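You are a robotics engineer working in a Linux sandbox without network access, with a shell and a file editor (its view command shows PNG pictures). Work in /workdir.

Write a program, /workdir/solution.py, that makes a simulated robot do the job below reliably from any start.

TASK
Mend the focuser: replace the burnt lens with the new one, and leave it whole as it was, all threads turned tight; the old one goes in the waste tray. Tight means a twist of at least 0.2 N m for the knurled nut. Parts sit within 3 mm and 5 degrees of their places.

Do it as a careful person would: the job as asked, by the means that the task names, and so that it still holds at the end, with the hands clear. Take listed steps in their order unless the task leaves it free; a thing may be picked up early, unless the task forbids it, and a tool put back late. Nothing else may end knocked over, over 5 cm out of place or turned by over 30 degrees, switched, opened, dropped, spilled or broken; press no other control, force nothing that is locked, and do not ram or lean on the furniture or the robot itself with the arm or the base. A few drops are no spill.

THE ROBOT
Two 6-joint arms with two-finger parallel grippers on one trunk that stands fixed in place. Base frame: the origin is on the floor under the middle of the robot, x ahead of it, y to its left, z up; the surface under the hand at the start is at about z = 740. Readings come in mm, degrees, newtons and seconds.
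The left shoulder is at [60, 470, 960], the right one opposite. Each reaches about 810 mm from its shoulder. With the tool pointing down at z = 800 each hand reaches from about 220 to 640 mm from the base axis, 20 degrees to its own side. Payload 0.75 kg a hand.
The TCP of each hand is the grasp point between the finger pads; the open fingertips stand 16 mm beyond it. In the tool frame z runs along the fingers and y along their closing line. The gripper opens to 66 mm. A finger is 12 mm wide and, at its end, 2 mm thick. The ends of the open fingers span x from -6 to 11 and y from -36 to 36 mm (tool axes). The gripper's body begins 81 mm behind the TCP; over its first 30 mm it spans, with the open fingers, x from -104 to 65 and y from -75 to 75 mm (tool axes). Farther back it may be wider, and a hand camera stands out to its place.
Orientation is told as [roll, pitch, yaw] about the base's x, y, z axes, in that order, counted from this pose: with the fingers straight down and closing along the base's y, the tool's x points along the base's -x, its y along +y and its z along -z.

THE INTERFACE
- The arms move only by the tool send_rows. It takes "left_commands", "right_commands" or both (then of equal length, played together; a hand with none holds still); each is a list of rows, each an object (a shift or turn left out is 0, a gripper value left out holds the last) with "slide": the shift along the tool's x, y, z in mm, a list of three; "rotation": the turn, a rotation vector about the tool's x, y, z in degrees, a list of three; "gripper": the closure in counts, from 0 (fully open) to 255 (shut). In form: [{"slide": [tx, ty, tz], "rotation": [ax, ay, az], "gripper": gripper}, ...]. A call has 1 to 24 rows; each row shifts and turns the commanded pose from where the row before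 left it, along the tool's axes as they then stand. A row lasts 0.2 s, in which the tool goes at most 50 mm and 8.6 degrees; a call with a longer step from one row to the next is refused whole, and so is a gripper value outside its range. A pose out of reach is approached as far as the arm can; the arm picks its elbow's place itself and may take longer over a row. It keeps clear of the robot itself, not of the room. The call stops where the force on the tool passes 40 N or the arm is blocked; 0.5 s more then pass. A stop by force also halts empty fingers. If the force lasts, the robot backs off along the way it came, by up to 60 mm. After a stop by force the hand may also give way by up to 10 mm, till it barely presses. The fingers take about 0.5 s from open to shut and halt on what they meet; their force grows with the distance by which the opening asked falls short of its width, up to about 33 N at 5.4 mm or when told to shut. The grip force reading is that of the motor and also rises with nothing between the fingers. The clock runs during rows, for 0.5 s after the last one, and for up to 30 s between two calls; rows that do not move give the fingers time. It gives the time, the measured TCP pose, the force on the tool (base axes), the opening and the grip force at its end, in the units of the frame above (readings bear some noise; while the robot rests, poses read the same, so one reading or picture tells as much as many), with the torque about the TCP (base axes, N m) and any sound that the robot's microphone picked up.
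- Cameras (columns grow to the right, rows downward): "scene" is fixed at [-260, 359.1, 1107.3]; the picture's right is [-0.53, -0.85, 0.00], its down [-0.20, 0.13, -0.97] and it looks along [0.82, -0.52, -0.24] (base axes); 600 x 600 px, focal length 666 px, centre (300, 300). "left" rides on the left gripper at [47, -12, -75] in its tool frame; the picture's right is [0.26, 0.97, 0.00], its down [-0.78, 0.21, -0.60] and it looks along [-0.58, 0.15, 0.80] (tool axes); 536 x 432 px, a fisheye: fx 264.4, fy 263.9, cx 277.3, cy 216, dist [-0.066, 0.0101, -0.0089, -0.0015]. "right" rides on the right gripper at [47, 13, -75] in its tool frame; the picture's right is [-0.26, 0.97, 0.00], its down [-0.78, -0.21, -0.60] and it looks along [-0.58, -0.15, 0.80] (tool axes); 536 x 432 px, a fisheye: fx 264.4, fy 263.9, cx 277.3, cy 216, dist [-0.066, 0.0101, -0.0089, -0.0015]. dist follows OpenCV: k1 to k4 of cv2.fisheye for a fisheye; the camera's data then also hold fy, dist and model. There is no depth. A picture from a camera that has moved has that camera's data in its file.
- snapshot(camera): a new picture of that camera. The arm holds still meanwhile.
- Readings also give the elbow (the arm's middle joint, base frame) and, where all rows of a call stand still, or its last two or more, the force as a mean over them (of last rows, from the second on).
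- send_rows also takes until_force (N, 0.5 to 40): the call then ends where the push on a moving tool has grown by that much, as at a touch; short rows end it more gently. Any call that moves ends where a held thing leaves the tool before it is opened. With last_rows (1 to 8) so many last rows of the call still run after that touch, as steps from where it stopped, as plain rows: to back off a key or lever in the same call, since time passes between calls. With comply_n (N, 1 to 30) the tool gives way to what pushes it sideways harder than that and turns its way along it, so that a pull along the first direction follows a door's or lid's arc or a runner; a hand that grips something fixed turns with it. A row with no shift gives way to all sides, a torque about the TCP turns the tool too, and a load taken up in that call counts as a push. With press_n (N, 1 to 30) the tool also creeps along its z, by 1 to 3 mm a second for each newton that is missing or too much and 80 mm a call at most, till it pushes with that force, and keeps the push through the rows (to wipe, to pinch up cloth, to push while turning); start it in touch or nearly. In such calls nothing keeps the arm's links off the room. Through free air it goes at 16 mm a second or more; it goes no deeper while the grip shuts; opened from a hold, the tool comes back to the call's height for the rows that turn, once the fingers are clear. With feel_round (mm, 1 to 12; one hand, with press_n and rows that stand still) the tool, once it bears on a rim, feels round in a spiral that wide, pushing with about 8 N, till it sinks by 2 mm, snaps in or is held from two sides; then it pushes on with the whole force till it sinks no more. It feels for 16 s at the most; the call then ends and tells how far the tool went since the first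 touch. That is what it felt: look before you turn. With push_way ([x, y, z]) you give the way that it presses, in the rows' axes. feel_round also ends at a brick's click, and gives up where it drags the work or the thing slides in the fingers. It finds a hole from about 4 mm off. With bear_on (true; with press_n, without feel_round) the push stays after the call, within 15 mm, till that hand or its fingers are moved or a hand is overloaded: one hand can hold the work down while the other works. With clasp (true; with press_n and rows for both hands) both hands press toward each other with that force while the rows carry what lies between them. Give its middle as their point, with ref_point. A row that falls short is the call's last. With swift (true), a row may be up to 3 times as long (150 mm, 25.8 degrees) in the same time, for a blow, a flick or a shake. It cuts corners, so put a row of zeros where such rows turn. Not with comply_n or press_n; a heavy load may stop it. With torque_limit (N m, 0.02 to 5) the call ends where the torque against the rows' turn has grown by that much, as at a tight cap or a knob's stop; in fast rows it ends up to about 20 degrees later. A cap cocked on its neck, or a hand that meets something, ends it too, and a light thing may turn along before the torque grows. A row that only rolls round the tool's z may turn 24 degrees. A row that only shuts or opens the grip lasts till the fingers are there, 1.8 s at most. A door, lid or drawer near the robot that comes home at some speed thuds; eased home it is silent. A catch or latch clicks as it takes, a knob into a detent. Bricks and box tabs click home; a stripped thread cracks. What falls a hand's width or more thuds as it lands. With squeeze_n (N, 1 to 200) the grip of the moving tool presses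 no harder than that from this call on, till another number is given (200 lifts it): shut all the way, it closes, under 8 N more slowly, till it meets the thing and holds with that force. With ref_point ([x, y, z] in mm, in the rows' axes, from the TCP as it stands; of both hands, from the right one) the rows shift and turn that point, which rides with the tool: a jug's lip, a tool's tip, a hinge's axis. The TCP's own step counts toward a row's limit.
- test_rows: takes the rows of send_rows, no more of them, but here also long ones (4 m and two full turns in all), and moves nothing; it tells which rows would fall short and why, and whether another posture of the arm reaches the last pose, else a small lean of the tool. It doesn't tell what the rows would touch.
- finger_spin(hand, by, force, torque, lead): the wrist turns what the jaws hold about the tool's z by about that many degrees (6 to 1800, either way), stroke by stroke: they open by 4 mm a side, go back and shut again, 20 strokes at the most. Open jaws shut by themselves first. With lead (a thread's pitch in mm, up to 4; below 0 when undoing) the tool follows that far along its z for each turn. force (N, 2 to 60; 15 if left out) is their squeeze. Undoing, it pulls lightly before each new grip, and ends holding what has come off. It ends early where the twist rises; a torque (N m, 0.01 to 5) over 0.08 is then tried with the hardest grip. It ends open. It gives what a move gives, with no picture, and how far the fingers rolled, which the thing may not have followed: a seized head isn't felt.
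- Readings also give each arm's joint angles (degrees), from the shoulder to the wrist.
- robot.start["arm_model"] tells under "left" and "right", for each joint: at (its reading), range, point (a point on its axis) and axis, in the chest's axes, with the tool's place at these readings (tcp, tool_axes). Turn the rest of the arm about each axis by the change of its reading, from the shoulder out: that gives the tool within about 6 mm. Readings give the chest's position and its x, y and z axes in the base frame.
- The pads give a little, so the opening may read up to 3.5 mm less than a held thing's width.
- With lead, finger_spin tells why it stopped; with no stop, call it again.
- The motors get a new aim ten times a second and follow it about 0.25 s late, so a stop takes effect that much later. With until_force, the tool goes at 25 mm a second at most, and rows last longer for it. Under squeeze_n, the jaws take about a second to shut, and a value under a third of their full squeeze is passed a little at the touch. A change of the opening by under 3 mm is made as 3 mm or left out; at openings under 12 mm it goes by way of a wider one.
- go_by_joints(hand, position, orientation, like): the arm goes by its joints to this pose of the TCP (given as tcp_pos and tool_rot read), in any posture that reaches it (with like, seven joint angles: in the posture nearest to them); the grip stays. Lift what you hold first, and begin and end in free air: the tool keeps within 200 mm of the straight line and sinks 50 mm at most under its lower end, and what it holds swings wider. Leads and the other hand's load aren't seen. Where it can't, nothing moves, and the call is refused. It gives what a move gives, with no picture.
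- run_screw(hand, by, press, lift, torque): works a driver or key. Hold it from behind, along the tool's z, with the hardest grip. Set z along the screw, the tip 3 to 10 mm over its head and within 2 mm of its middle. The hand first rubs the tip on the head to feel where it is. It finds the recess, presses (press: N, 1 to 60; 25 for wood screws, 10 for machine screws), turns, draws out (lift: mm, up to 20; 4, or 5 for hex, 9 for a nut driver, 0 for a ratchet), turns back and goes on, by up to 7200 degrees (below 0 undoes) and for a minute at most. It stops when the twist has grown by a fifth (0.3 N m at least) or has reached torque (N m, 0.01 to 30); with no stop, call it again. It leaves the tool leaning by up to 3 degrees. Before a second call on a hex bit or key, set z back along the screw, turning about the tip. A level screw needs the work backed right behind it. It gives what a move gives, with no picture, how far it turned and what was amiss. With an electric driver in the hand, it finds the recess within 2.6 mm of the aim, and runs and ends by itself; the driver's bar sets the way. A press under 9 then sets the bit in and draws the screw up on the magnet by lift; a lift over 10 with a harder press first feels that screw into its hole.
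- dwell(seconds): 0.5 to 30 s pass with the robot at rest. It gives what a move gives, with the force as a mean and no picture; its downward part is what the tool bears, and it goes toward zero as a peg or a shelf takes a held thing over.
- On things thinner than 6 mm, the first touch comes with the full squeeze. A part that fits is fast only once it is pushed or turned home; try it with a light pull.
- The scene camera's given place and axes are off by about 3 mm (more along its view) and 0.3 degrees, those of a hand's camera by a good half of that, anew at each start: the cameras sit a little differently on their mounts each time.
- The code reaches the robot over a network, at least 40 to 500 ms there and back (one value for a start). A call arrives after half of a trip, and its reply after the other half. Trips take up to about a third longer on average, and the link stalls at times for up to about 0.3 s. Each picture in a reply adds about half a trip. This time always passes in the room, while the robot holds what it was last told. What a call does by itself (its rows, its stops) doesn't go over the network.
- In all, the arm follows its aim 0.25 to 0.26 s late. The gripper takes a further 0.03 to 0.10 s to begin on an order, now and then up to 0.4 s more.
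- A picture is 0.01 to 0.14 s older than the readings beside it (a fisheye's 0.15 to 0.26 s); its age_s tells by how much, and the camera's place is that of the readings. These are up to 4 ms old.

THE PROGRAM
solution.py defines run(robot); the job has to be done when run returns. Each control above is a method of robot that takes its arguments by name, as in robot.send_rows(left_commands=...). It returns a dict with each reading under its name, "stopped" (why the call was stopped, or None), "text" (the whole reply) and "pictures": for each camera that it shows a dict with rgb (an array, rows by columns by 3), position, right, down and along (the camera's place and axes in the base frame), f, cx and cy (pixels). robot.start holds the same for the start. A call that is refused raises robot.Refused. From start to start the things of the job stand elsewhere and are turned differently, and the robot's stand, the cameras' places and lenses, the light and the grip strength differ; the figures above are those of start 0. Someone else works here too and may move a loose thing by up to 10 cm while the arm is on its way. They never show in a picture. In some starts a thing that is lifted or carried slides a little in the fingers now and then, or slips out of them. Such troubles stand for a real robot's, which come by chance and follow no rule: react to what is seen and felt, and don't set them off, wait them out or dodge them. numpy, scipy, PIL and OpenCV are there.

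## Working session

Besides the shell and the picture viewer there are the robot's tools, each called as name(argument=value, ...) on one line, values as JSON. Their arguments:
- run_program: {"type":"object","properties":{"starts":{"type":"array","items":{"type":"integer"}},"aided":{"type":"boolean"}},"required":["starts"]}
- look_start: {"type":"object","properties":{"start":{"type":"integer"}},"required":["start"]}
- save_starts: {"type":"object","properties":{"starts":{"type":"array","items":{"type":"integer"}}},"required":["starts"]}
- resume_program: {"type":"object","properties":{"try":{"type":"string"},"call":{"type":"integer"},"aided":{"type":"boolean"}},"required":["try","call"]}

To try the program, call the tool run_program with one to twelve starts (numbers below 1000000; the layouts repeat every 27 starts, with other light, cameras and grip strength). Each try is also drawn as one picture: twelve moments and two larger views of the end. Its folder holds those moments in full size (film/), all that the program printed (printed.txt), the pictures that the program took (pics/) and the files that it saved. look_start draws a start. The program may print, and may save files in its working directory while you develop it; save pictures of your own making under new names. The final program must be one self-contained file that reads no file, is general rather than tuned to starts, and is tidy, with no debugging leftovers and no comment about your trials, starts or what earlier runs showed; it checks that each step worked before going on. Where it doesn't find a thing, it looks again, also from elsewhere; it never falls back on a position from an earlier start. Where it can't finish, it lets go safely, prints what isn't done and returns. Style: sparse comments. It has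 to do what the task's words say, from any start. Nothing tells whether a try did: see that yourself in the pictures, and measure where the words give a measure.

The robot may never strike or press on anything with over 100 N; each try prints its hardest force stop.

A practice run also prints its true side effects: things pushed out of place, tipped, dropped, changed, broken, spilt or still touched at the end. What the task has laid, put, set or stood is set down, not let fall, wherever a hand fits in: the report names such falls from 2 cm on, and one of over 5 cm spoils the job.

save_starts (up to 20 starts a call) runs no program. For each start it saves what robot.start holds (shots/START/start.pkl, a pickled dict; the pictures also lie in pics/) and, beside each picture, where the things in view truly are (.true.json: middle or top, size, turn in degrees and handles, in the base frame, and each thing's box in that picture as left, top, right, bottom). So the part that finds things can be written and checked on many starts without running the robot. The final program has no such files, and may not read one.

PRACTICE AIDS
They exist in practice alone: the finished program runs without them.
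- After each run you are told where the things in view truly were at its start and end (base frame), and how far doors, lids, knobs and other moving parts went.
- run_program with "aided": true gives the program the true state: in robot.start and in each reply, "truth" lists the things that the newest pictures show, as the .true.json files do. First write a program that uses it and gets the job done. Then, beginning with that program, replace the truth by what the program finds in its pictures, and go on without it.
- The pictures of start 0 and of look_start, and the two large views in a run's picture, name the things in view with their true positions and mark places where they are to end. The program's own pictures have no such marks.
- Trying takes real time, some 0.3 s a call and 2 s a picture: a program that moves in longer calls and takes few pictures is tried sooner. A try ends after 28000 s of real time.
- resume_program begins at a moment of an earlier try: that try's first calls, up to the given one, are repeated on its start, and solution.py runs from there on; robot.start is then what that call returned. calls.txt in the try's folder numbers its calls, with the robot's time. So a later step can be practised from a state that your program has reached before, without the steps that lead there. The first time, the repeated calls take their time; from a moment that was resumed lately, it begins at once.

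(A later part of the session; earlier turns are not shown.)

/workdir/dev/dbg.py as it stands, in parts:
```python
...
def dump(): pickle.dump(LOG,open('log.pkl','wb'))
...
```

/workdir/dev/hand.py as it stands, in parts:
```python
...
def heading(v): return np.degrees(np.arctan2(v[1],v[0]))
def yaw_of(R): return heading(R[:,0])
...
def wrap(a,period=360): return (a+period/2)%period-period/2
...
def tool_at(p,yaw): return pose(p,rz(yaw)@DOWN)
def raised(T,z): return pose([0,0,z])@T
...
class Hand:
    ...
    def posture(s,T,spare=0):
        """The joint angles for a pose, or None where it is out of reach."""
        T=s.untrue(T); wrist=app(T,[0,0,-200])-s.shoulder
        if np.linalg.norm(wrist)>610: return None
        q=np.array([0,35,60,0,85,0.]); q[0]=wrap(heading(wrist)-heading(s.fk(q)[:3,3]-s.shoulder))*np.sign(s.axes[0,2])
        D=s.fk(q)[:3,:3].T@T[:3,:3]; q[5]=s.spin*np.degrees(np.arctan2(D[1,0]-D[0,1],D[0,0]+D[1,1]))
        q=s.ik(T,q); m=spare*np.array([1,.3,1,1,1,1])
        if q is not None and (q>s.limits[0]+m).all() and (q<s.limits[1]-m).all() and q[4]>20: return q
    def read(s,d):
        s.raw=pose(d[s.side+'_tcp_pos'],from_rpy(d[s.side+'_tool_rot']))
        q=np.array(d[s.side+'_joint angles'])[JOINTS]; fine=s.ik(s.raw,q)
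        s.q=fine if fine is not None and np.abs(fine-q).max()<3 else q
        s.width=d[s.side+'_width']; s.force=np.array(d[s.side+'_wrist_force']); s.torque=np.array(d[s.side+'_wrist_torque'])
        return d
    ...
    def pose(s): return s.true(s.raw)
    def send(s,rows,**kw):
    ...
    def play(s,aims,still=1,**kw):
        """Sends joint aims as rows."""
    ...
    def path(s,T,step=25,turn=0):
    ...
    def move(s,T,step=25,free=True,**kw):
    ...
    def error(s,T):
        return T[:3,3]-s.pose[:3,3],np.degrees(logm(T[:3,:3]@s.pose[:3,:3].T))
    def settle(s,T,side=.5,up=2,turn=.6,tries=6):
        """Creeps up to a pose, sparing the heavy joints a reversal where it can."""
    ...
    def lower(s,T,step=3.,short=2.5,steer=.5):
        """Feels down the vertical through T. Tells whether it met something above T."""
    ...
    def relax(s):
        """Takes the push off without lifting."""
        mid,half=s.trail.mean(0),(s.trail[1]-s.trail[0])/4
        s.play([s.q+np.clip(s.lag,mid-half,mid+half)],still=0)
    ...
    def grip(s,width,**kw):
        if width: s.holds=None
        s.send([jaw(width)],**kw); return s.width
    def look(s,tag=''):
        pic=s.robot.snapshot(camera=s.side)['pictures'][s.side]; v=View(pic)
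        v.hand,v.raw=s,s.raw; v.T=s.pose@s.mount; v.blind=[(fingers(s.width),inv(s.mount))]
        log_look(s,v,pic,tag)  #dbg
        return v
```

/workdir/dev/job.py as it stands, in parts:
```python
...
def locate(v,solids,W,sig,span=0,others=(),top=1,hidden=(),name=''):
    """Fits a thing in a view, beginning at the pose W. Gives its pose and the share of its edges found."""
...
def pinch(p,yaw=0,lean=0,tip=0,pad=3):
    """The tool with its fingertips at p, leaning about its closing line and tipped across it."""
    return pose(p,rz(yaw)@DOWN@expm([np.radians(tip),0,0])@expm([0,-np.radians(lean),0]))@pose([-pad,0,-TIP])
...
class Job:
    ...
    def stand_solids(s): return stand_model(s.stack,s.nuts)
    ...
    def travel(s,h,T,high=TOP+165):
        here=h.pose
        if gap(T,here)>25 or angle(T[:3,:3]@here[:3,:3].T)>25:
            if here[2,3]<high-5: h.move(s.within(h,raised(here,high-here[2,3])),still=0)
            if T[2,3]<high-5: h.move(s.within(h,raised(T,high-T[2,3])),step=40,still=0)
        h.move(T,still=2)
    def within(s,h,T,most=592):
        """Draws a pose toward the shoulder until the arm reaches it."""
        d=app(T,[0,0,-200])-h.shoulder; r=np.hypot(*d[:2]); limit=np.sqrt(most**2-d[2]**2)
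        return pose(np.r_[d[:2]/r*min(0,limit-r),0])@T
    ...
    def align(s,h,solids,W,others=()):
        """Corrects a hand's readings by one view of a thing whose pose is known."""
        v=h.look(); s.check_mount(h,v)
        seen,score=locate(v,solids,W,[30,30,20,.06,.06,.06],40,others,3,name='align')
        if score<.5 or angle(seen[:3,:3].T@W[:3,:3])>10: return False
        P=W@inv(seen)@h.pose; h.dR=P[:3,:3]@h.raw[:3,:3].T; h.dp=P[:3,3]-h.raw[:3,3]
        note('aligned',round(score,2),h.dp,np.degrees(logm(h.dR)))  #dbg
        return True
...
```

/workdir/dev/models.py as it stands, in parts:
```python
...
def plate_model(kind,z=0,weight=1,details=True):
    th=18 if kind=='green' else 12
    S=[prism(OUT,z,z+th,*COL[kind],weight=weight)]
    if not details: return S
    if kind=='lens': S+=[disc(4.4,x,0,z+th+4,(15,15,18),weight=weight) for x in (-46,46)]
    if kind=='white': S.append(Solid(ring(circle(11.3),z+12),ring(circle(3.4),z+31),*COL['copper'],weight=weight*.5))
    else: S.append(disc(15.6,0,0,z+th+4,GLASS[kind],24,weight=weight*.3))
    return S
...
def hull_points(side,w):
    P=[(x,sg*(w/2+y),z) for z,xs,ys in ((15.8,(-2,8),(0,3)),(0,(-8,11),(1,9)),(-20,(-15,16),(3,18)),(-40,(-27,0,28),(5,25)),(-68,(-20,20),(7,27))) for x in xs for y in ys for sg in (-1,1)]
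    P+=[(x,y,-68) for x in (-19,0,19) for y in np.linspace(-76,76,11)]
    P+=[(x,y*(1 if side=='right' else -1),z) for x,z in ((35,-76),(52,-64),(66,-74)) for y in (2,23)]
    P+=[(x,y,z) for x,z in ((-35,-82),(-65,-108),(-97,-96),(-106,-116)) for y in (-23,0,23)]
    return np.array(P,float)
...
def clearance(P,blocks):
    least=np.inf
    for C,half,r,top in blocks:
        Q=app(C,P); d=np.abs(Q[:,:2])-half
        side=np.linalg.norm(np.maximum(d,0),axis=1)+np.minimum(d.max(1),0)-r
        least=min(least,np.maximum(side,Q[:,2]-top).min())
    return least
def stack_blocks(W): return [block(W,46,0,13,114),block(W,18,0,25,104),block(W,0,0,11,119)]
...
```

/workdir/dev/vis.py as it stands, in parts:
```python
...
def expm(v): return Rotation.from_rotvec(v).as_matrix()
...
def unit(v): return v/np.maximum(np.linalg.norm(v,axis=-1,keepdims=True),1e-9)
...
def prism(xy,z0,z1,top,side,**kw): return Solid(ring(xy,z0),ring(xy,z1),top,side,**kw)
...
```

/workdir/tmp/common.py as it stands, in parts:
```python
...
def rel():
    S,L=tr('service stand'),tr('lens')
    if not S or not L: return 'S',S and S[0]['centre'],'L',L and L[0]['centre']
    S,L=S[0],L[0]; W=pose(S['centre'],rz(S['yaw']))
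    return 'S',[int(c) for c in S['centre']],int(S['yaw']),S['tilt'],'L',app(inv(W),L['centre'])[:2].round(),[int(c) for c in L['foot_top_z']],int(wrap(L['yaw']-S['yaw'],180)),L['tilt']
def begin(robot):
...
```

run_program(starts=[0,21,25,17], aided=true)

```text
start 0: the program ran to its end; ended at 53 s after 30 calls; force stops 0; side effects: none; picture: runs/023_start0/film.png
truly, at the start (base frame, mm): service stand middle [530.0, -252.0, 805.0], turned -89.0 degrees; collimator middle [528.0, -254.0, 774.0], turned -89.0 degrees; spacer block middle [529.0, -253.0, 793.0], turned -89.0 degrees; lens middle [492.0, -330.0, 752.0], turned -43.0 degrees; cover glass middle [531.0, -250.0, 828.0], turned -89.0 degrees; nozzle plate middle [532.0, -248.0, 852.0], turned -89.0 degrees; knurled nut middle [531.0, -202.0, 851.0], turned -89.0 degrees; knurled nut middle [533.0, -293.0, 859.0], turned -89.0 degrees; burnt lens middle [530.0, -251.0, 812.0], turned -89.0 degrees; waste tray top [397.0, 6.0, 744.0], turned 107.0 degrees; waste tray middle [397.0, 6.0, 755.0], turned 107.0 degrees; cylinder barrel middle [245.0, 290.0, 765.0], turned -81.0 degrees
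truly, at the end (base frame, mm): service stand middle [498.0, -231.0, 805.0], turned -97.0 degrees; collimator middle [496.0, -234.0, 774.0], turned -97.0 degrees; spacer block middle [497.0, -232.0, 793.0], turned -97.0 degrees; lens middle [449.0, -304.0, 752.0], turned -51.0 degrees; cover glass middle [499.0, -230.0, 828.0], turned -97.0 degrees; nozzle plate middle [500.0, -228.0, 852.0], turned -97.0 degrees; knurled nut middle [506.0, -182.0, 851.0], turned -97.0 degrees; knurled nut middle [495.0, -273.0, 859.0], turned -97.0 degrees; burnt lens middle [498.0, -231.0, 812.0], turned -97.0 degrees; waste tray top [397.0, 6.0, 744.0], turned 107.0 degrees; cylinder barrel middle [245.0, 290.0, 765.0], turned -81.0 degrees; waste tray middle [397.0, 6.0, 755.0], turned 107.0 degrees; leaflet middle [776.0, 34.0, 873.0], turned -81.0 degrees
begin S [530, -252, 805] -89 5 L [ 77. -39.] [740, 764] 46 10
held 0 47.3 S [530, -252, 805] -89 5 L [ 77. -39.] [740, 764] 47 10
0 0 3 [ 0.5 -0.  -0.2] [ -4.8  -1.8 -12.5] 47.3 S [530, -252, 805] -89 5 L [ 77. -40.] [740, 764] 46 10
2 0 6 [2.01 3.11 2.27] [ -7.6  -5.9 -15.6] 47.3 S [528, -251, 805] -90 5 L [ 78. -39.] [740, 764] 47 10
4 0 8 [2.51 4.89 4.4 ] [-10.2  -6.8 -17.8] 47.3 S [527, -250, 805] -90 5 L [ 77. -38.] [740, 764] 47 10
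7 0 9 [4.82 1.37 5.93] [-12.3  -7.2 -25.6] 47.3 S [525, -240, 806] -89 5 L [ 76. -39.] [740, 765] 46 10
10 0 9 [4.64 0.52 6.72] [-13.5  -8.6 -27.3] 47.5 S [525, -232, 808] -90 4 L [ 76. -39.] [739, 765] 47 9
13 0 9 [  0.05  -1.9  -13.23] [-3.2 -1.2  0.7] 0.0 S [525, -226, 805] -90 5 L [ 78. -40.] [740, 764] 47 10
after S [498, -231, 805] -97 5 L [ 78. -40.] [740, 764] 46 10

start 21: the program ran to its end; ended at 40 s after 26 calls; force stops 0; side effects: none; picture: runs/023_start21/film.png
truly, at the start (base frame, mm): service stand middle [535.0, -231.0, 800.0], turned -74.0 degrees; collimator middle [533.0, -231.0, 769.0], turned -74.0 degrees; spacer block middle [534.0, -231.0, 788.0], turned -74.0 degrees; lens middle [495.0, -298.0, 754.0], turned -104.0 degrees; cover glass middle [536.0, -230.0, 823.0], turned -74.0 degrees; nozzle plate middle [538.0, -230.0, 846.0], turned -74.0 degrees; knurled nut middle [525.0, -186.0, 850.0], turned -74.0 degrees; knurled nut middle [551.0, -274.0, 850.0], turned -74.0 degrees; burnt lens middle [535.0, -230.0, 807.0], turned -74.0 degrees; waste tray top [505.0, -17.0, 744.0], turned 167.0 degrees; waste tray middle [505.0, -17.0, 755.0], turned 167.0 degrees; cylinder barrel middle [295.0, 240.0, 765.0], turned -81.0 degrees; leaflet middle [770.0, -58.0, 873.0], turned -93.0 degrees
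truly, at the end (base frame, mm): service stand middle [531.0, -225.0, 799.0], turned -75.0 degrees; collimator middle [530.0, -226.0, 769.0], turned -75.0 degrees; spacer block middle [531.0, -225.0, 788.0], turned -75.0 degrees; lens middle [490.0, -293.0, 754.0], turned -104.0 degrees; cover glass middle [533.0, -225.0, 823.0], turned -75.0 degrees; nozzle plate middle [534.0, -225.0, 846.0], turned -75.0 degrees; knurled nut middle [522.0, -180.0, 850.0], turned -75.0 degrees; knurled nut middle [546.0, -269.0, 850.0], turned -75.0 degrees; burnt lens middle [532.0, -225.0, 807.0], turned -75.0 degrees; waste tray top [505.0, -17.0, 744.0], turned 167.0 degrees; waste tray middle [505.0, -17.0, 755.0], turned 167.0 degrees; leaflet middle [770.0, -58.0, 873.0], turned -93.0 degrees; cylinder barrel middle [295.0, 240.0, 765.0], turned -81.0 degrees
begin S [535, -231, 800] -74 3 L [ 53. -57.] [740, 769] -30 6
held 0 47.5 S [535, -231, 800] -74 3 L [ 53. -57.] [740, 769] -29 6
0 0 3 [ 0.3 -0.3 -0.6] [ -9.4  -4.4 -21.7] 47.5 S [535, -231, 800] -74 3 L [ 53. -57.] [740, 769] -29 6
2 0 6 [1.17 2.94 1.28] [-10.5  -5.4 -24.8] 47.5 S [534, -230, 800] -74 2 L [ 54. -57.] [740, 769] -29 6
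4 0 8 [3.11 1.97 2.92] [-10.8  -5.2 -25. ] 47.5 S [530, -226, 800] -75 3 L [ 55. -57.] [740, 769] -29 6
7 0 9 [  0.27  -2.73 -16.59] [-2.  -0.3  1.4] 0.0 S [531, -226, 800] -75 3 L [ 54. -57.] [740, 769] -29 6
after S [531, -225, 799] -75 3 L [ 55. -57.] [740, 769] -29 6

start 25: the program ran to its end; ended at 44 s after 29 calls; force stops 0; side effects: none; picture: runs/023_start25/film.png
truly, at the start (base frame, mm): service stand middle [408.0, -119.0, 799.0], turned -63.0 degrees; collimator middle [409.0, -118.0, 768.0], turned -63.0 degrees; spacer block middle [408.0, -119.0, 787.0], turned -63.0 degrees; lens middle [470.0, -163.0, 753.0], turned -74.0 degrees; cover glass middle [407.0, -119.0, 822.0], turned -63.0 degrees; nozzle plate middle [406.0, -120.0, 846.0], turned -63.0 degrees; knurled nut middle [385.0, -79.0, 849.0], turned -63.0 degrees; knurled nut middle [427.0, -161.0, 849.0], turned -63.0 degrees; burnt lens middle [407.0, -119.0, 806.0], turned -63.0 degrees; waste tray top [458.0, 160.0, 744.0], turned -59.0 degrees; waste tray middle [458.0, 160.0, 755.0], turned -59.0 degrees; cylinder barrel middle [245.0, 390.0, 765.0], turned -81.0 degrees
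truly, at the end (base frame, mm): service stand middle [391.0, -106.0, 799.0], turned -61.0 degrees; collimator middle [392.0, -105.0, 768.0], turned -61.0 degrees; spacer block middle [391.0, -106.0, 787.0], turned -61.0 degrees; lens middle [457.0, -149.0, 753.0], turned -70.0 degrees; cover glass middle [390.0, -106.0, 822.0], turned -61.0 degrees; nozzle plate middle [389.0, -107.0, 846.0], turned -61.0 degrees; knurled nut middle [367.0, -67.0, 849.0], turned -61.0 degrees; knurled nut middle [411.0, -147.0, 849.0], turned -61.0 degrees; burnt lens middle [390.0, -106.0, 806.0], turned -61.0 degrees; waste tray top [458.0, 160.0, 744.0], turned -59.0 degrees; cylinder barrel middle [245.0, 390.0, 765.0], turned -81.0 degrees; waste tray middle [458.0, 160.0, 755.0], turned -59.0 degrees; leaflet middle [795.0, -28.0, 873.0], turned -87.0 degrees
begin S [408, -119, 799] -63 3 L [67. 35.] [739, 767] -11 6
held 0 47.4 S [407, -119, 799] -63 3 L [68. 36.] [739, 767] -10 6
0 0 3 [ 1.7 -0.7  0.1] [  0.9   2.5 -11.5] 47.4 S [406, -118, 799] -62 3 L [68. 35.] [739, 767] -10 6
2 0 6 [4.69 4.97 1.57] [ -6.5  -6.7 -20.5] 47.4 S [401, -121, 799] -62 2 L [69. 36.] [739, 767] -10 6
4 0 8 [6.14 6.23 3.4 ] [ -9.4  -8.5 -21.7] 47.6 S [397, -120, 799] -62 2 L [70. 35.] [739, 768] -10 6
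7 0 9 [6.73 7.07 4.69] [ -8.3 -10.1 -25.9] 47.6 S [393, -117, 800] -62 1 L [69. 34.] [739, 768] -10 6
10 0 9 [6.34 6.17 5.97] [ -7.2  -9.3 -25.8] 47.6 S [389, -111, 801] -62 0 L [69. 34.] [740, 767] -9 5
13 0 9 [  0.98  -0.18 -15.09] [0.7 1.7 1.6] 0.0 S [391, -106, 799] -61 2 L [70. 36.] [738, 767] -9 6
after S [391, -106, 799] -61 3 L [70. 37.] [739, 767] -9 6

start 17: the program ran to its end; ended at 61 s after 46 calls; force stops 0; side effects: none; picture: runs/023_start17/film.png
truly, at the start (base frame, mm): service stand middle [517.0, -183.0, 797.0], turned -23.0 degrees; collimator middle [517.0, -183.0, 766.0], turned -23.0 degrees; spacer block middle [517.0, -183.0, 785.0], turned -23.0 degrees; lens middle [607.0, -190.0, 750.0], turned -68.0 degrees; cover glass middle [516.0, -183.0, 820.0], turned -23.0 degrees; nozzle plate middle [516.0, -183.0, 844.0], turned -23.0 degrees; knurled nut middle [474.0, -165.0, 847.0], turned -23.0 degrees; knurled nut middle [559.0, -201.0, 847.0], turned -23.0 degrees; burnt lens middle [516.0, -183.0, 804.0], turned -23.0 degrees; waste tray top [510.0, 180.0, 744.0], turned -90.0 degrees; cylinder barrel middle [245.0, 240.0, 765.0], turned -81.0 degrees; waste tray middle [510.0, 180.0, 755.0], turned -90.0 degrees
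truly, at the end (base frame, mm): service stand middle [438.0, -154.0, 797.0], turned -23.0 degrees; collimator middle [438.0, -154.0, 766.0], turned -23.0 degrees; spacer block middle [438.0, -154.0, 785.0], turned -23.0 degrees; lens middle [532.0, -159.0, 750.0], turned -69.0 degrees; cover glass middle [438.0, -154.0, 820.0], turned -23.0 degrees; nozzle plate middle [438.0, -154.0, 843.0], turned -23.0 degrees; knurled nut middle [395.0, -136.0, 847.0], turned -23.0 degrees; knurled nut middle [480.0, -171.0, 847.0], turned -23.0 degrees; burnt lens middle [438.0, -154.0, 804.0], turned -23.0 degrees; waste tray top [510.0, 180.0, 744.0], turned -90.0 degrees; cylinder barrel middle [245.0, 240.0, 765.0], turned -81.0 degrees; waste tray middle [510.0, 180.0, 755.0], turned -90.0 degrees; leaflet middle [831.0, -129.0, 873.0], turned -84.0 degrees
begin S [517, -183, 797] -23 0 L [86. 29.] [739, 761] -45 5
held 0 47.6 S [516, -183, 797] -23 0 L [87. 29.] [739, 762] -45 5
0 0 3 [ 0.8 -0.1 -0.1] [ 2.   1.8 -3.1] 47.6 S [515, -183, 797] -24 0 L [87. 31.] [739, 762] -45 5
2 0 6 [-1.36  1.55  2.88] [ 8.2  3.5 -3.6] 47.6 S [514, -183, 797] -24 0 L [87. 31.] [739, 762] -45 5
4 0 8 [-3.32  3.25  5.63] [18.   7.1 -5.2] 47.6 S [513, -183, 797] -24 0 L [88. 31.] [739, 762] -46 5
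7 0 9 [-5.92  6.02  9.25] [22.6 11.2 -6.1] 47.6 S [511, -184, 797] -24 0 L [88. 31.] [739, 762] -46 5
10 0 9 [-7.    9.57 13.14] [23.9 10.9 -6.7] 47.6 S [508, -185, 797] -26 0 L [88. 32.] [739, 762] -45 5
13 0 9 [-8.85 12.49 16.51] [24.1  7.7 -6.6] 47.6 S [505, -186, 797] -26 0 L [88. 31.] [739, 762] -46 5
16 0 9 [-9.55 14.99 19.53] [24.1  7.9 -7.2] 47.6 S [501, -186, 797] -27 0 L [88. 32.] [739, 762] -46 5
16 10 9 [-9.48 15.68 19.53] [21.7  6.7 -6.8] 47.6 S [492, -183, 797] -27 0 L [88. 32.] [739, 762] -46 5
16 20 9 [-12.2   17.07  19.73] [26.9  8.5 -6.3] 47.6 S [486, -180, 797] -27 0 L [89. 31.] [739, 760] -46 4
16 35 9 [-11.99  16.02  19.73] [24.8  8.1 -8.6] 47.6 S [472, -173, 797] -27 0 L [89. 31.] [739, 760] -47 4
16 50 9 [-11.37  15.56  19.83] [23.8  7.7 -9.1] 47.6 S [458, -166, 797] -27 0 L [89. 31.] [739, 760] -47 4
16 65 9 [-11.06  14.4   19.83] [ 22.6   8.2 -10. ] 47.6 S [444, -159, 797] -27 0 L [89. 31.] [739, 760] -46 4
12 65 8 [ 2.12  8.12 14.82] [  6.3   1.  -16.8] 47.6 S [438, -156, 797] -25 0 L [88. 31.] [739, 760] -46 4
8 65 6 [9.01 2.67 4.52] [ -7.5  -7.  -23.2] 47.6 S [437, -154, 797] -23 0 L [89. 31.] [739, 760] -46 4
4 65 3 [ -0.12  -1.14 -15.97] [1.9 1.5 1. ] 0.0 S [438, -154, 797] -23 0 L [88. 32.] [739, 760] -46 4
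after S [438, -154, 797] -23 0 L [88. 32.] [739, 760] -46 4
```

```bash
cd /workdir; for r in 015_start0 015_start15 015_start9 016_start0 016_start1 016_start15 016_start17 016_start21 017_start0; do echo == $r; grep -v calibrated runs/$r/printed.txt | cut -c1-170 | tail -13; done
```

```text
== 015_start0
[ 0.73 -0.68 -0.  ] [-0.37  0.34 -0.87] [-0.63  0.59  0.5 ]
met True (array([-1.05, -2.18, -2.97]), array([-0.13, -0.1 ,  0.52]))
grip 31.2
stand [531.0, -248.0, 805.0] -90.0 5 lens [ 78. -39.] 751.0 47.0 8
   ! 29 ['stopped in row 3 (right hand): the held thing left the tool; the commanded pose is now the measured one']
8 [ 9.2 -2.2 10.5] [-0.7 -0.4 -0.1] 0.0 stand [529.0, -244.0, 805.0] -91.0 5 lens [ 78. -40.] 752.0 46.0 10
== 015_start15
[ 0.26 -0.97 -0.  ] [-0.13  0.48 -0.87] [-0.22  0.84  0.5 ]
met True (array([ 0.4 ,  0.56, -3.4 ]), array([-0.32,  0.24, -0.45]))
grip 0.0
stand [480.0, -270.0, 803.0] -81.0 5 lens [74. 69.] 748.0 -5.0 0
8 [-0.7 -4.6  1.9] [-6.8  0.2  0.3] 0.0 stand [480.0, -270.0, 803.0] -81.0 5 lens [74. 69.] 748.0 -5.0 0
== 015_start9
[-0.1  -0.99 -0.  ] [ 0.05  0.5  -0.87] [0.09 0.86 0.5 ]
met True (array([-2.32, -0.51, -0.3 ]), array([-0.31,  0.49,  0.44]))
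grip 0.0
stand [481.0, -30.0, 800.0] -139.0 3 lens [104. -15.] 751.0 38.0 6
8 [ 2.2 -5.9 -0.4] [ 3.5  5.4 -2.1] 0.0 stand [481.0, -30.0, 800.0] -139.0 2 lens [104. -15.] 751.0 38.0 6
== 016_start0
0.6099659991398817 [ 492.48 -329.93  744.64] [0.08 0.11]
met True (array([-2.9 , -0.27,  2.78]), array([-0.01,  0.66,  0.04]))
grip 21.6
stand [531.0, -251.0, 805.0] -89.0 5 lens [ 77. -38.] 751.0 47.0 8
8 [ 2.2  1.3 -0.1] [-11.3   1.5   8.4] 21.6 stand [532.0, -249.0, 805.0] -88.0 5 lens [ 78. -39.] 751.0 47.0 9
16 [ 5.7  1.5 -0.2] [-11.2   4.4   5.7] 21.6 stand [534.0, -249.0, 805.0] -87.0 5 lens [ 77. -39.] 751.0 47.0 9
24 [11.   0.9 -0.1] [-11.1   6.8   7.3] 21.8 stand [536.0, -249.0, 805.0] -85.0 5 lens [ 77. -40.] 751.0 46.0 9
32 [16.5  0.  -0.5] [-10.5   8.5   4.8] 21.8 stand [538.0, -250.0, 805.0] -83.0 5 lens [ 77. -40.] 751.0 46.0 8
42 [24.7 -5.4 -0.3] [-9.5  8.5  8.3] 21.8 stand [541.0, -255.0, 805.0] -80.0 5 lens [ 77. -40.] 751.0 46.0 9
52 [ 32.  -10.5  -0.4] [-10.3   9.1   4.6] 21.8 stand [544.0, -260.0, 805.0] -78.0 5 lens [ 78. -39.] 751.0 46.0 8
62 [ 38.5 -15.9  -0.2] [-10.7  10.3   5.7] 21.8 stand [547.0, -266.0, 805.0] -76.0 5 lens [ 77. -39.] 751.0 46.0 9
75 [ 49.1 -27.8  -0.2] [-8.6  9.6  3.5] 21.6 stand [552.0, -278.0, 805.0] -72.0 5 lens [ 77. -40.] 751.0 45.0 9
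90 [ 60.3 -37.4  -0.1] [-11.5   9.3   4.2] 21.6 stand [557.0, -289.0, 805.0] -69.0 5 lens [ 78. -40.] 751.0 46.0 9
== 016_start1
0.5990414183677777 [ 585.51 -302.34  738.5 ] [-0.04  0.  ]
met True (array([-1.24,  0.08,  1.27]), array([ 0.1 ,  0.35, -0.12]))
grip 21.6
stand [525.0, -254.0, 807.0] -55.0 8 lens [73. 22.] 748.0 -14.0 0
8 [0.  0.  0.1] [-12.7   0.3   5.8] 21.6 stand [525.0, -254.0, 807.0] -55.0 8 lens [73. 22.] 748.0 -14.0 0
16 [ 0.4 -0.1 -0.1] [-16.3   2.5   7.4] 21.6 stand [525.0, -254.0, 807.0] -55.0 8 lens [73. 22.] 748.0 -14.0 0
24 [ 0.8  0.  -0.3] [-18.3   4.6   7.4] 21.6 stand [525.0, -254.0, 807.0] -56.0 8 lens [73. 24.] 748.0 -13.0 0
32 [ 5.1 -5.3 -0.2] [-15.7   6.3   5.6] 21.6 stand [524.0, -257.0, 806.0] -58.0 8 lens [77. 29.] 748.0 -10.0 0
42 [  9.7 -14.8  -0.1] [-16.    6.3   6.1] 21.6 stand [522.0, -262.0, 805.0] -61.0 7 lens [83. 38.] 748.0 -8.0 0
52 [ 12.7 -19.3  -0.4] [-15.3   7.6   5.2] 21.6 stand [521.0, -265.0, 805.0] -63.0 7 lens [84. 44.] 748.0 -6.0 0
62 [ 15.2 -22.5  -0.5] [-18.9   9.7   6.4] 21.6 stand [521.0, -266.0, 805.0] -64.0 7 lens [86. 45.] 748.0 -5.0 0
75 [ 22.1 -37.3  -0.2] [-14.6   8.8   8. ] 21.6 stand [521.0, -270.0, 805.0] -67.0 6 lens [96. 50.] 748.0 -2.0 0
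90 [ 29.6 -58.6  -0.3] [-15.5   8.5   4.9] 21.3 stand [516.0, -279.0, 803.0] -72.0 8 lens [107.  68.] 748.0 1.0 0
== 016_start15
lean 0 [-0.04  0.13 -0.99]
0.8721991565637541 [ 569.64 -351.07  742.1 ] [-0.12 -0.  ]
0.7357643497473122 [ 572.8  -350.46  740.23] [-0.26 -0.06]
met True (array([-0.79, -0.65, -7.37]), array([-0.32,  0.36, -0.28]))
grip 22.6
stand [484.0, -289.0, 800.0] -79.0 3 lens [68. 69.] 752.0 6.0 7
   ! 22 ['stopped in row 1 (right hand): the held thing left the tool; the commanded pose is now the measured one']
8 [ 0.6 -5.4  1.8] [-1.6 -0.8  0.1] 0.0 stand [482.0, -287.0, 798.0] -73.0 2 lens [70. 66.] 752.0 3.0 6
   ! 25 ['stopped in row 1 (right hand): the force on the tool passed its limit at 40 N (the readings are from after the stop); the commanded pose is now the measured one
== 016_start17
lean 20 [ 0.27  0.25 -0.93]
0.7757510840613758 [ 611.2  -190.77  744.63] [-0.09 -0.04]
0.7902513464084773 [ 611.58 -191.95  744.71] [-0.08 -0.03]
met True (array([ -1.19,  -0.43, -13.67]), array([-0.43,  0.2 , -0.06]))
grip 0.0
stand [515.0, -184.0, 797.0] -23.0 0 lens [87. 30.] 750.0 -46.0 5
8 [ 0.3 -1.3 -0.8] [2.4 4.1 8.8] 0.0 stand [515.0, -184.0, 797.0] -23.0 0 lens [87. 30.] 750.0 -46.0 5
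== 016_start21
0.5997980681184355 [ 496.29 -300.15  746.8 ] [0.01 0.1 ]
met True (array([-0.14,  0.52,  3.78]), array([0.03, 0.06, 0.05]))
grip 22.1
stand [536.0, -231.0, 801.0] -75.0 3 lens [ 54. -56.] 752.0 -28.0 5
8 [-0.2 -0.6 -1.6] [6.1 3.5 4.7] 21.9 stand [536.0, -232.0, 802.0] -75.0 3 lens [ 53. -56.] 751.0 -28.0 4
16 [-1.7 -1.  -3.2] [12.3 11.1  2.4] 21.9 stand [536.0, -233.0, 802.0] -76.0 3 lens [ 53. -56.] 750.0 -28.0 3
24 [-5.6 -7.9 -5.2] [10.6 10.5  3.6] 21.9 stand [532.0, -241.0, 803.0] -76.0 4 lens [ 52. -55.] 749.0 -28.0 2
32 [ -7.5 -14.3  -5.5] [ 9.2 11.9  3.5] 21.9 stand [529.0, -247.0, 803.0] -76.0 4 lens [ 52. -54.] 749.0 -28.0 2
42 [-10.7 -23.8  -5.4] [ 8.3 12.   3. ] 21.6 stand [525.0, -256.0, 803.0] -75.0 4 lens [ 52. -55.] 749.0 -29.0 2
52 [-14.  -33.4  -5.4] [ 8.3 11.7  5. ] 21.6 stand [522.0, -266.0, 803.0] -75.0 4 lens [ 51. -55.] 749.0 -29.0 2
62 [-16.4 -42.8  -5.5] [ 7.4 11.4  4.5] 21.6 stand [519.0, -275.0, 803.0] -75.0 4 lens [ 51. -55.] 749.0 -29.0 2
75 [-19.5 -55.7  -5.6] [ 8.  10.9  4.9] 21.9 stand [515.0, -288.0, 803.0] -75.0 4 lens [ 52. -54.] 749.0 -28.0 2
90 [-23.2 -69.6  -5.7] [ 5.8 11.8  1.2] 21.9 stand [512.0, -302.0, 803.0] -75.0 4 lens [ 51. -55.] 749.0 -28.0 2
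== 017_start0
```

```bash
cd /workdir; ls runs/020_start16/pics runs/020_start16/film | head -60
```

```text
runs/020_start16/film:
00_0s.png
01_6s.png
02_16s.png
03_21s.png
04_27s.png
05_33s.png
06_44s.png
07_50s.png
08_56s.png
09_62s.png
10_73s.png
11_73s.png

runs/020_start16/pics:
000_left.json
000_left.png
000_right.json
000_right.png
000_scene.json
000_scene.png
004_right.json
004_right.png
007_right.json
007_right.png
010_right.json
010_right.png
013_right.json
013_right.png
019_left.json
019_left.png
021_left.json
021_left.png
029_right.json
029_right.png
031_right.json
031_right.png
047_right.json
047_right.png
050_right.json
050_right.png
058_right.json
058_right.png
```

View /workdir/runs/020_start16/film.png

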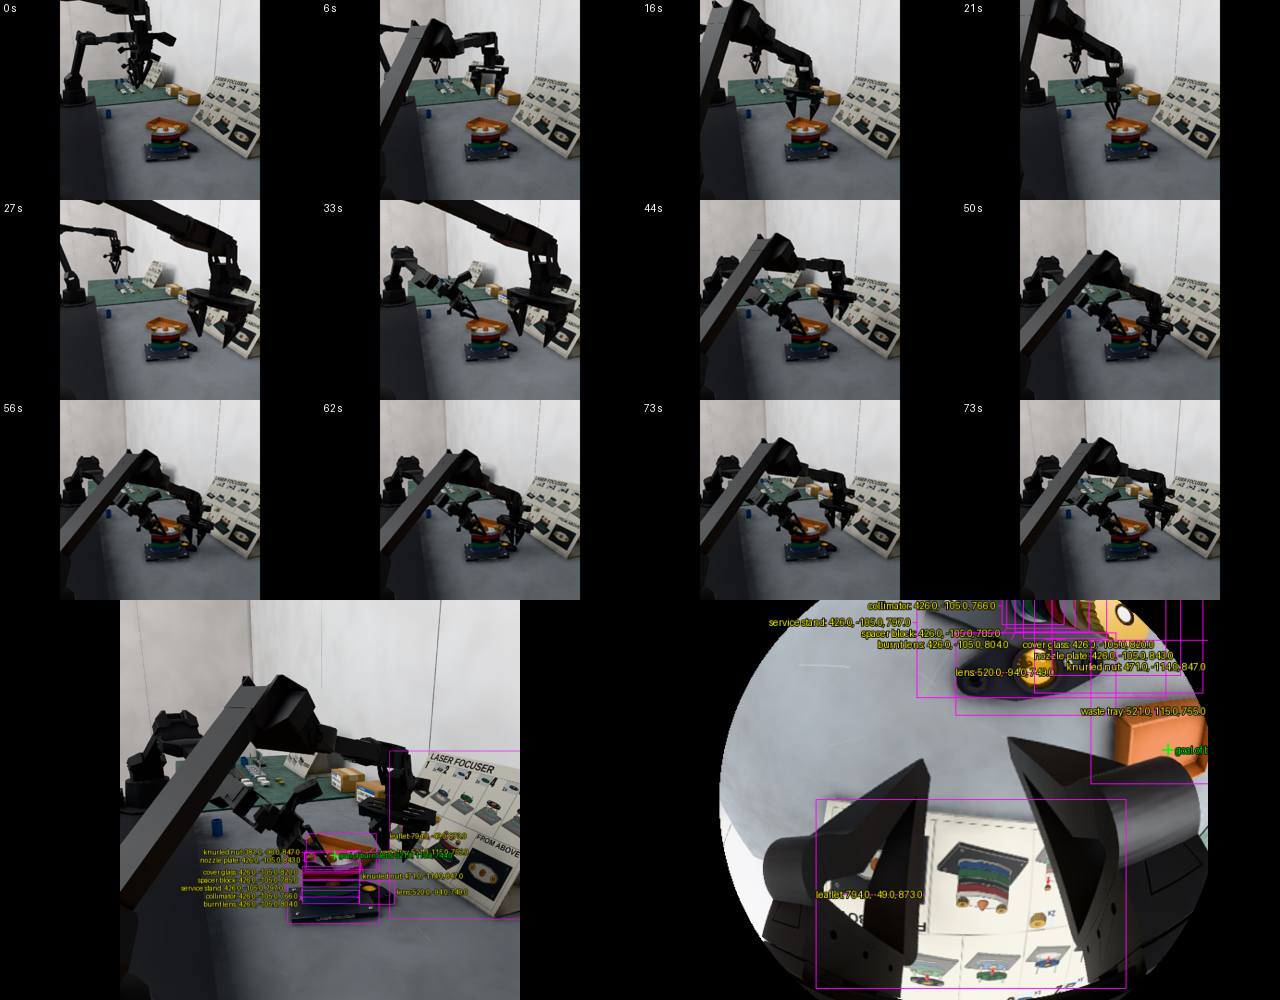

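```bash
cd /workdir; cat >> tmp/common.py <<'E'
def apart(a,A,wa,b,B,wb):
    P,Q=app(A,np.vstack([hull_points(a.side,wa),ARM])),app(B,np.vstack([hull_points(b.side,wb),ARM]))
    return np.linalg.norm(P[:,None]-Q,axis=2).min()
ARM=np.array([(x,y,z) for x in (-35,35) for y in (-35,35) for z in (-110,-150,-190)],float)
def left_hold(j):
    h=j.left; opts=[]
    for lean,tip,c in product(range(-50,51,10),range(-20,21,10),(1,-1)):
        G=j.stand@pinch([4*np.sign(lean)*c,0,SEAT['white']+3+abs(lean)/20],90-90*c,lean,tip)
        q=h.posture(G)
        if q is None or h.posture(raised(G,40)@pose([0,0,-30])) is None: continue
        opts.append((abs(lean)+abs(tip)*2.5+abs(q[5])*.1,(lean,tip,c),G))
    if not opts: print('no left hold'); return False
    _,o,G=min(opts,key=lambda o:o[0]); print('left',o)
    A=raised(G,40)@pose([0,0,-30]); h.move(j.within(h,raised(A,60))); h.move(A,still=2); j.align(h,j.stand_solids(),j.stand)
    h.move(raised(G,22)@pose([0,0,-8]),step=10,still=2); j.align(h,j.stand_solids(),j.stand); h.move(G,step=8); h.settle(G,1,2,1); print('left',h.grip(0),*rel())
    return True
def stylus(p,way,lean,tip=0):
    """The shut fingers with their lower corner at p, leaning toward the heading way."""
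    return pose(p,rz(way+180)@DOWN@expm([np.radians(tip),0,0])@expm([0,-np.radians(lean),0]))@pose([-7.75,0,-TIP])
def hook(j,h,W,lean=27):
    S=plate_model('lens'); hid=[([prism(box(87,62),0,18,DARK,DARK)],j.stand)]
    way0=heading(app(W,[46,0,0])-j.stand[:3,3])
    for dw in (0,15,-15,30,-30,45,-45,60,-60):
        way=way0+dw; at=lambda W:stylus(app(W,[46,0,13.6]),way,lean)@pose([-.3,0,0])
        G=at(W)
        if h.posture(G) is not None and h.posture(raised(G,45)) is not None and h.posture(pose(rz(way)[:,0]*50)@G) is not None: break
    else: print('no hook'); return
    print('way',round(way0),dw,G[:3,0],G[:3,2],'room',clearance(app(G,hull_points('right',0)),stack_blocks(j.stand)),apart(h,G,0,j.left,j.left.pose,48))
    h.grip(30); j.travel(h,raised(G,45)); W,sc=locate(h.look(),S,W,[8,8,3,.1,.1,.1],15,name='lens',hidden=hid)
    h.move(raised(at(W),16),step=8,still=2); W,sc=locate(h.look(),S,W,[4,4,3,.1,.1,.1],8,name='lens',hidden=hid); h.grip(0)
    G=at(W); h.settle(raised(G,8),.6,3,1); h.look()
    m=h.lower(raised(G,-14),2.5,2.); print('met',m,round(sc,2),h.error(G)[0],h.force,*rel()); h.look()
    return way
E
cat > solution.py <<'E'
import sys;sys.path[:0]=['/workdir/dev','/workdir/tmp']
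from common import *
def run(robot):
  try:
    j,h,W=begin(robot); j.wedged=True; g=j.left
    h.move(tool_at([420,-420,960],20)); two=left_hold(j)
    way=hook(j,h,W)
    if way is None: return
    P=h.pose; u=rz(way)[:,0]; R=h.pose[:3,:3]
    for k in range(14):
        d=h.send([dict(slide=(R.T@u*4).tolist())]*2+[{}],press_n=14,push_way=(R.T@[0,0,-1.]).tolist()); g.read(d)
        print(k,h.pose[:3,3]-P[:3,3],h.force,g.force,g.width,*rel())
        if d['stopped']: break
        if two and k<6: g.play([g.ik(pose(-u*5)@g.command,g.q)],still=0)
    h.look(); h.move(raised(h.pose,50),still=2); h.look()
    if two: g.relax(); g.grip(66)
    print('after',*rel())
  finally: dump()
E
```

```text
(no output)
```

run_program(starts=[25,16,5], aided=true)

```text
start 25: the program ran to its end; ended at 84 s after 59 calls; force stops 0; side effects: none; picture: runs/024_start25/film.png
truly, at the start (base frame, mm): service stand middle [408.0, -119.0, 799.0], turned -63.0 degrees; collimator middle [409.0, -118.0, 768.0], turned -63.0 degrees; spacer block middle [408.0, -119.0, 787.0], turned -63.0 degrees; lens middle [470.0, -163.0, 753.0], turned -74.0 degrees; cover glass middle [407.0, -119.0, 822.0], turned -63.0 degrees; nozzle plate middle [406.0, -120.0, 846.0], turned -63.0 degrees; knurled nut middle [385.0, -79.0, 849.0], turned -63.0 degrees; knurled nut middle [427.0, -161.0, 849.0], turned -63.0 degrees; burnt lens middle [407.0, -119.0, 806.0], turned -63.0 degrees; waste tray top [458.0, 160.0, 744.0], turned -59.0 degrees; waste tray middle [458.0, 160.0, 755.0], turned -59.0 degrees; cylinder barrel middle [245.0, 390.0, 765.0], turned -81.0 degrees
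truly, at the end (base frame, mm): service stand middle [387.0, -102.0, 798.0], turned -61.0 degrees; collimator middle [388.0, -102.0, 767.0], turned -61.0 degrees; spacer block middle [387.0, -102.0, 786.0], turned -61.0 degrees; lens middle [471.0, -149.0, 752.0], turned -86.0 degrees; cover glass middle [387.0, -102.0, 821.0], turned -61.0 degrees; nozzle plate middle [386.0, -103.0, 845.0], turned -61.0 degrees; knurled nut middle [364.0, -62.0, 848.0], turned -61.0 degrees; knurled nut middle [408.0, -143.0, 848.0], turned -61.0 degrees; burnt lens middle [387.0, -102.0, 805.0], turned -61.0 degrees; waste tray middle [458.0, 160.0, 755.0], turned -59.0 degrees; leaflet middle [795.0, -28.0, 873.0], turned -87.0 degrees
begin S [408, -119, 799] -63 3 L [67. 35.] [739, 767] -11 6
left (30, 0, 1)
left 47.4 S [408, -119, 799] -63 3 L [68. 35.] [739, 767] -10 6
way -51 0 [ 0.56 -0.69 -0.45] [-0.29  0.35 -0.89] room 44.05910325934349 64.60255844496103
met True 0.78 [0.74 1.26 2.17] [-13.5  -9.6  19.6] S [399, -124, 801] -62 3 L [71. 42.] [738, 765] -7 7
0 [ 3.8 -1.3 -0.5] [-13.4  -5.6  17.7] [-3.2 -3.   2.2] 47.8 S [397, -125, 801] -61 3 L [73. 42.] [738, 764] -7 7
1 [4.2 2.4 0. ] [-8.4  1.9  6.5] [-6.5 -0.3  7.2] 48.1 S [394, -124, 800] -59 3 L [73. 44.] [738, 765] -7 7
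2 [5.3 4.1 0.9] [-21.8   1.1  19.2] [  5.6 -18.3   3.5] 48.1 S [392, -120, 800] -59 4 L [75. 46.] [738, 767] -6 7
3 [8.  4.9 3.5] [-11.9   7.7   8.2] [  9.2 -17.4  -0.4] 48.1 S [392, -117, 800] -60 4 L [77. 49.] [738, 767] -5 8
4 [ 25.8 -25.5 -18.6] [-14.6  -5.7   9.9] [  7.  -11.2   1.8] 47.6 S [397, -109, 797] -60 0 L [79. 49.] [739, 763] -8 5
5 [ 26.8 -25.5 -18.4] [-24.2  -5.6  17.9] [ 10.4 -15.3   0.6] 47.6 S [395, -106, 797] -60 0 L [79. 48.] [739, 763] -11 5
6 [ 31.7 -26.5 -18.4] [-18.8  -1.2  11.8] [  7.2 -12.3   2. ] 47.6 S [391, -103, 797] -61 0 L [79. 49.] [739, 763] -12 5
7 [ 35.7 -28.1 -18.6] [-24.4  -0.7  17.5] [  8.3 -12.8  -0.2] 47.6 S [390, -102, 797] -61 0 L [80. 49.] [739, 763] -13 5
8 [ 41.8 -32.1 -18.5] [-20.7   1.2  12.6] [ 4.8 -8.7  2.5] 47.6 S [389, -102, 797] -61 0 L [80. 49.] [739, 763] -14 5
9 [ 45.7 -34.3 -18.4] [-22.6   2.4  16.3] [ 5.3 -8.8  0.6] 47.6 S [389, -102, 797] -61 0 L [80. 49.] [739, 763] -14 5
10 [ 52.7 -40.1 -18.4] [-20.5   2.5  14.8] [ 5.2 -9.3  0.5] 47.6 S [389, -102, 797] -61 0 L [81. 49.] [739, 762] -21 5
11 [ 58.2 -44.2 -18.6] [-21.    2.6  15. ] [ 4.7 -7.4  0.3] 47.6 S [389, -102, 797] -61 0 L [81. 49.] [739, 762] -23 5
12 [ 63.6 -48.7 -18.7] [-21.1   4.5  14.8] [ 3.9 -7.1  0.6] 47.6 S [388, -102, 797] -61 0 L [81. 50.] [739, 762] -24 5
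13 [ 69.7 -53.9 -18.7] [-24.4   3.1  17. ] [ 2.2 -7.1 -0.1] 47.6 S [387, -102, 798] -61 1 L [82. 51.] [739, 765] -25 6
after S [387, -102, 798] -61 1 L [82. 51.] [739, 765] -25 6

start 16: the program ran to its end; ended at 64 s after 37 calls; force stops 2, the hardest at 51 N; side effects: none; picture: runs/024_start16/film.png
truly, at the start (base frame, mm): service stand middle [427.0, -105.0, 797.0], turned -12.0 degrees; collimator middle [427.0, -105.0, 766.0], turned -12.0 degrees; spacer block middle [427.0, -105.0, 785.0], turned -12.0 degrees; lens middle [522.0, -95.0, 749.0], turned -58.0 degrees; cover glass middle [427.0, -105.0, 820.0], turned -12.0 degrees; nozzle plate middle [427.0, -105.0, 843.0], turned -12.0 degrees; knurled nut middle [382.0, -96.0, 847.0], turned -12.0 degrees; knurled nut middle [472.0, -114.0, 847.0], turned -12.0 degrees; burnt lens middle [427.0, -105.0, 804.0], turned -12.0 degrees; waste tray top [521.0, 115.0, 744.0], turned 125.0 degrees; waste tray middle [521.0, 115.0, 755.0], turned 125.0 degrees; cylinder barrel middle [245.0, 390.0, 765.0], turned -81.0 degrees
truly, at the end (base frame, mm): service stand middle [426.0, -103.0, 797.0], turned -11.0 degrees; collimator middle [426.0, -103.0, 766.0], turned -11.0 degrees; spacer block middle [426.0, -103.0, 785.0], turned -11.0 degrees; lens middle [521.0, -92.0, 749.0], turned -60.0 degrees; cover glass middle [426.0, -103.0, 820.0], turned -11.0 degrees; nozzle plate middle [426.0, -103.0, 843.0], turned -11.0 degrees; knurled nut middle [381.0, -94.0, 847.0], turned -11.0 degrees; knurled nut middle [471.0, -112.0, 847.0], turned -11.0 degrees; burnt lens middle [426.0, -103.0, 804.0], turned -11.0 degrees; waste tray top [521.0, 115.0, 744.0], turned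 125.0 degrees; leaflet middle [794.0, -49.0, 873.0], turned -88.0 degrees; waste tray middle [521.0, 115.0, 755.0], turned 125.0 degrees
begin S [427, -105, 797] -12 0 L [91. 30.] [739, 759] -46 3
left (40, 0, 1)
left 47.4 S [427, -105, 797] -12 0 L [91. 30.] [739, 759] -47 3
way -14 -60 [ 0.25 -0.85 -0.45] [-0.13  0.44 -0.89] room 40.61041476245261 59.774009349528875
met True 0.69 [ 0.78 -2.13 -3.67] [ 2.   1.2 -0.3] S [428, -104, 797] -11 0 L [90. 30.] [739, 761] -49 5
0 [ 3.8 -2.8  1.4] [ 5.2  2.9 -0.3] [ 0.5  1.1 -5.2] 47.7 S [426, -104, 797] -11 0 L [90. 30.] [739, 761] -49 5
after S [426, -103, 797] -11 0 L [91. 29.] [739, 760] -49 3

start 5: the program crashed; ended at 36 s after 16 calls; force stops 0; side effects: none; picture: runs/024_start5/film.png
truly, at the start (base frame, mm): service stand middle [545.0, -122.0, 801.0], turned -77.0 degrees; collimator middle [544.0, -123.0, 770.0], turned -77.0 degrees; spacer block middle [545.0, -123.0, 789.0], turned -77.0 degrees; lens middle [519.0, -185.0, 756.0], turned -114.0 degrees; cover glass middle [546.0, -121.0, 824.0], turned -77.0 degrees; nozzle plate middle [547.0, -120.0, 848.0], turned -77.0 degrees; knurled nut middle [536.0, -76.0, 850.0], turned -77.0 degrees; knurled nut middle [558.0, -165.0, 852.0], turned -77.0 degrees; burnt lens middle [545.0, -122.0, 808.0], turned -77.0 degrees; waste tray top [560.0, 330.0, 744.0], turned -90.0 degrees; cylinder barrel middle [295.0, 390.0, 765.0], turned -81.0 degrees; waste tray middle [560.0, 330.0, 755.0], turned -90.0 degrees
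truly, at the end (base frame, mm): service stand middle [545.0, -122.0, 801.0], turned -77.0 degrees; collimator middle [544.0, -123.0, 770.0], turned -77.0 degrees; spacer block middle [545.0, -123.0, 789.0], turned -77.0 degrees; lens middle [519.0, -185.0, 756.0], turned -114.0 degrees; cover glass middle [546.0, -121.0, 824.0], turned -77.0 degrees; nozzle plate middle [547.0, -120.0, 848.0], turned -77.0 degrees; knurled nut middle [536.0, -76.0, 850.0], turned -77.0 degrees; knurled nut middle [558.0, -165.0, 852.0], turned -77.0 degrees; burnt lens middle [545.0, -122.0, 808.0], turned -77.0 degrees; waste tray top [560.0, 330.0, 744.0], turned -90.0 degrees; leaflet middle [811.0, 2.0, 873.0], turned -72.0 degrees
begin S [545, -122, 801] -77 3 L [ 56. -40.] [739, 772] -37 8
left (-50, 20, -1)
Traceback (most recent call last):
  File "solution.py", line 6, in run
    h.move(tool_at([420,-420,960],20)); two=left_hold(j)
                                            ~~~~~~~~~^^^
  File "/workdir/tmp/common.py", line 53, in left_hold
    h.move(raised(G,22)@pose([0,0,-8]),step=10,still=2); j.align(h,j.stand_solids(),j.stand); h.move(G,step=8); h.settle(G,1,2,1); print('left',h.grip(0),*rel())
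                                                                                              ~~~~~~^^^^^^^^^^
  File "/workdir/dev/hand.py", line 109, in move
    if qs is None: raise Trouble('a place is out of reach')
                   ^^^^^^^^^^^^^^^^^^^^^^^^^^^^^^^^^^^^^^^^
hand.Trouble: a place is out of reach
```

```bash
cd /workdir; cat >> tmp/common.py <<'E'
def boss_grip(j,h,W):
    S=plate_model('lens'); hid=[([prism(box(87,62),0,18,DARK,DARK)],j.stand)]
    def grasp(W,t,a,b):
        return pose(app(W,[46,0,12]),rz(yaw_of(W)+90+t)@DOWN@expm(np.radians([a,0,0]))@expm(np.radians([0,b,0])))@pose([-3,0,-TIP])
    def cost(o):
        G=grasp(W,*o); room=clearance(app(G,hull_points('right',32)),stack_blocks(j.stand))
        out=G[:3,1]*np.sign(G[:3,1]@W[:3,0])
        c=abs(wrap(o[0],180))*.3+abs(o[1])*.8+abs(o[2])*.5+max(0,12-room)*3+(50 if out[2]>-.1 else 0)
        if c>80: return 1e3,room
        q=h.posture(G); ok=q is not None and h.posture(raised(G,45)) is not None
        return c+(abs(q[5])*.02 if ok else 1e3),room
    o=min(product([a+b for a in (0,180) for b in (-40,-20,0,20,40)],(-16,-8,8,16),(-30,-20,-10,0,10,20,30)),key=cost); print('grasp',o,cost(o))
    G=grasp(W,*o); h.grip(32); j.travel(h,raised(G,45)); W,sc=locate(h.look(),S,W,[8,8,3,.1,.1,.1],15,name='lens',hidden=hid)
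    h.move(raised(grasp(W,*o),14),step=8,still=2); W,sc=locate(h.look(),S,W,[4,4,3,.1,.1,.1],8,name='lens',hidden=hid)
    G=grasp(W,*o); h.settle(raised(G,10),side=1,up=4,turn=1)
    m=h.lower(raised(G,-14),2,1.8); h.relax(); print('met',m,h.error(G)[0],'grip',h.grip(0),*rel())
    return W
E
cat > solution.py <<'E'
import sys;sys.path[:0]=['/workdir/dev','/workdir/tmp']
from common import *
def run(robot):
  try:
    j,h,W=begin(robot); j.wedged=True
    W=boss_grip(j,h,W); u=unit((W[:3,3]-j.stand[:3,3])*[1,1,0]+W[:3,0]*[40,40,0]); P=h.pose; R=P[:3,:3]
    for far in (25,40,55,70,70,70):
        if h.width<8: break
        v=(R.T@u*far).tolist()
        d=h.send([dict(slide=v),dict(slide=[-a for a in v]),{},{}],swift=True)
        print(far,h.pose[:3,3]-P[:3,3],h.force,h.width,*rel())
        if h.width<8: break
        h.move(raised(P,-2),step=5,free=False)
    h.look(); h.relax(); h.move(raised(h.pose,3),free=False); h.grip(32); h.move(raised(h.pose,50),still=2); h.look()
    print('after',*rel())
  finally: dump()
E
```

```text
(no output)
```

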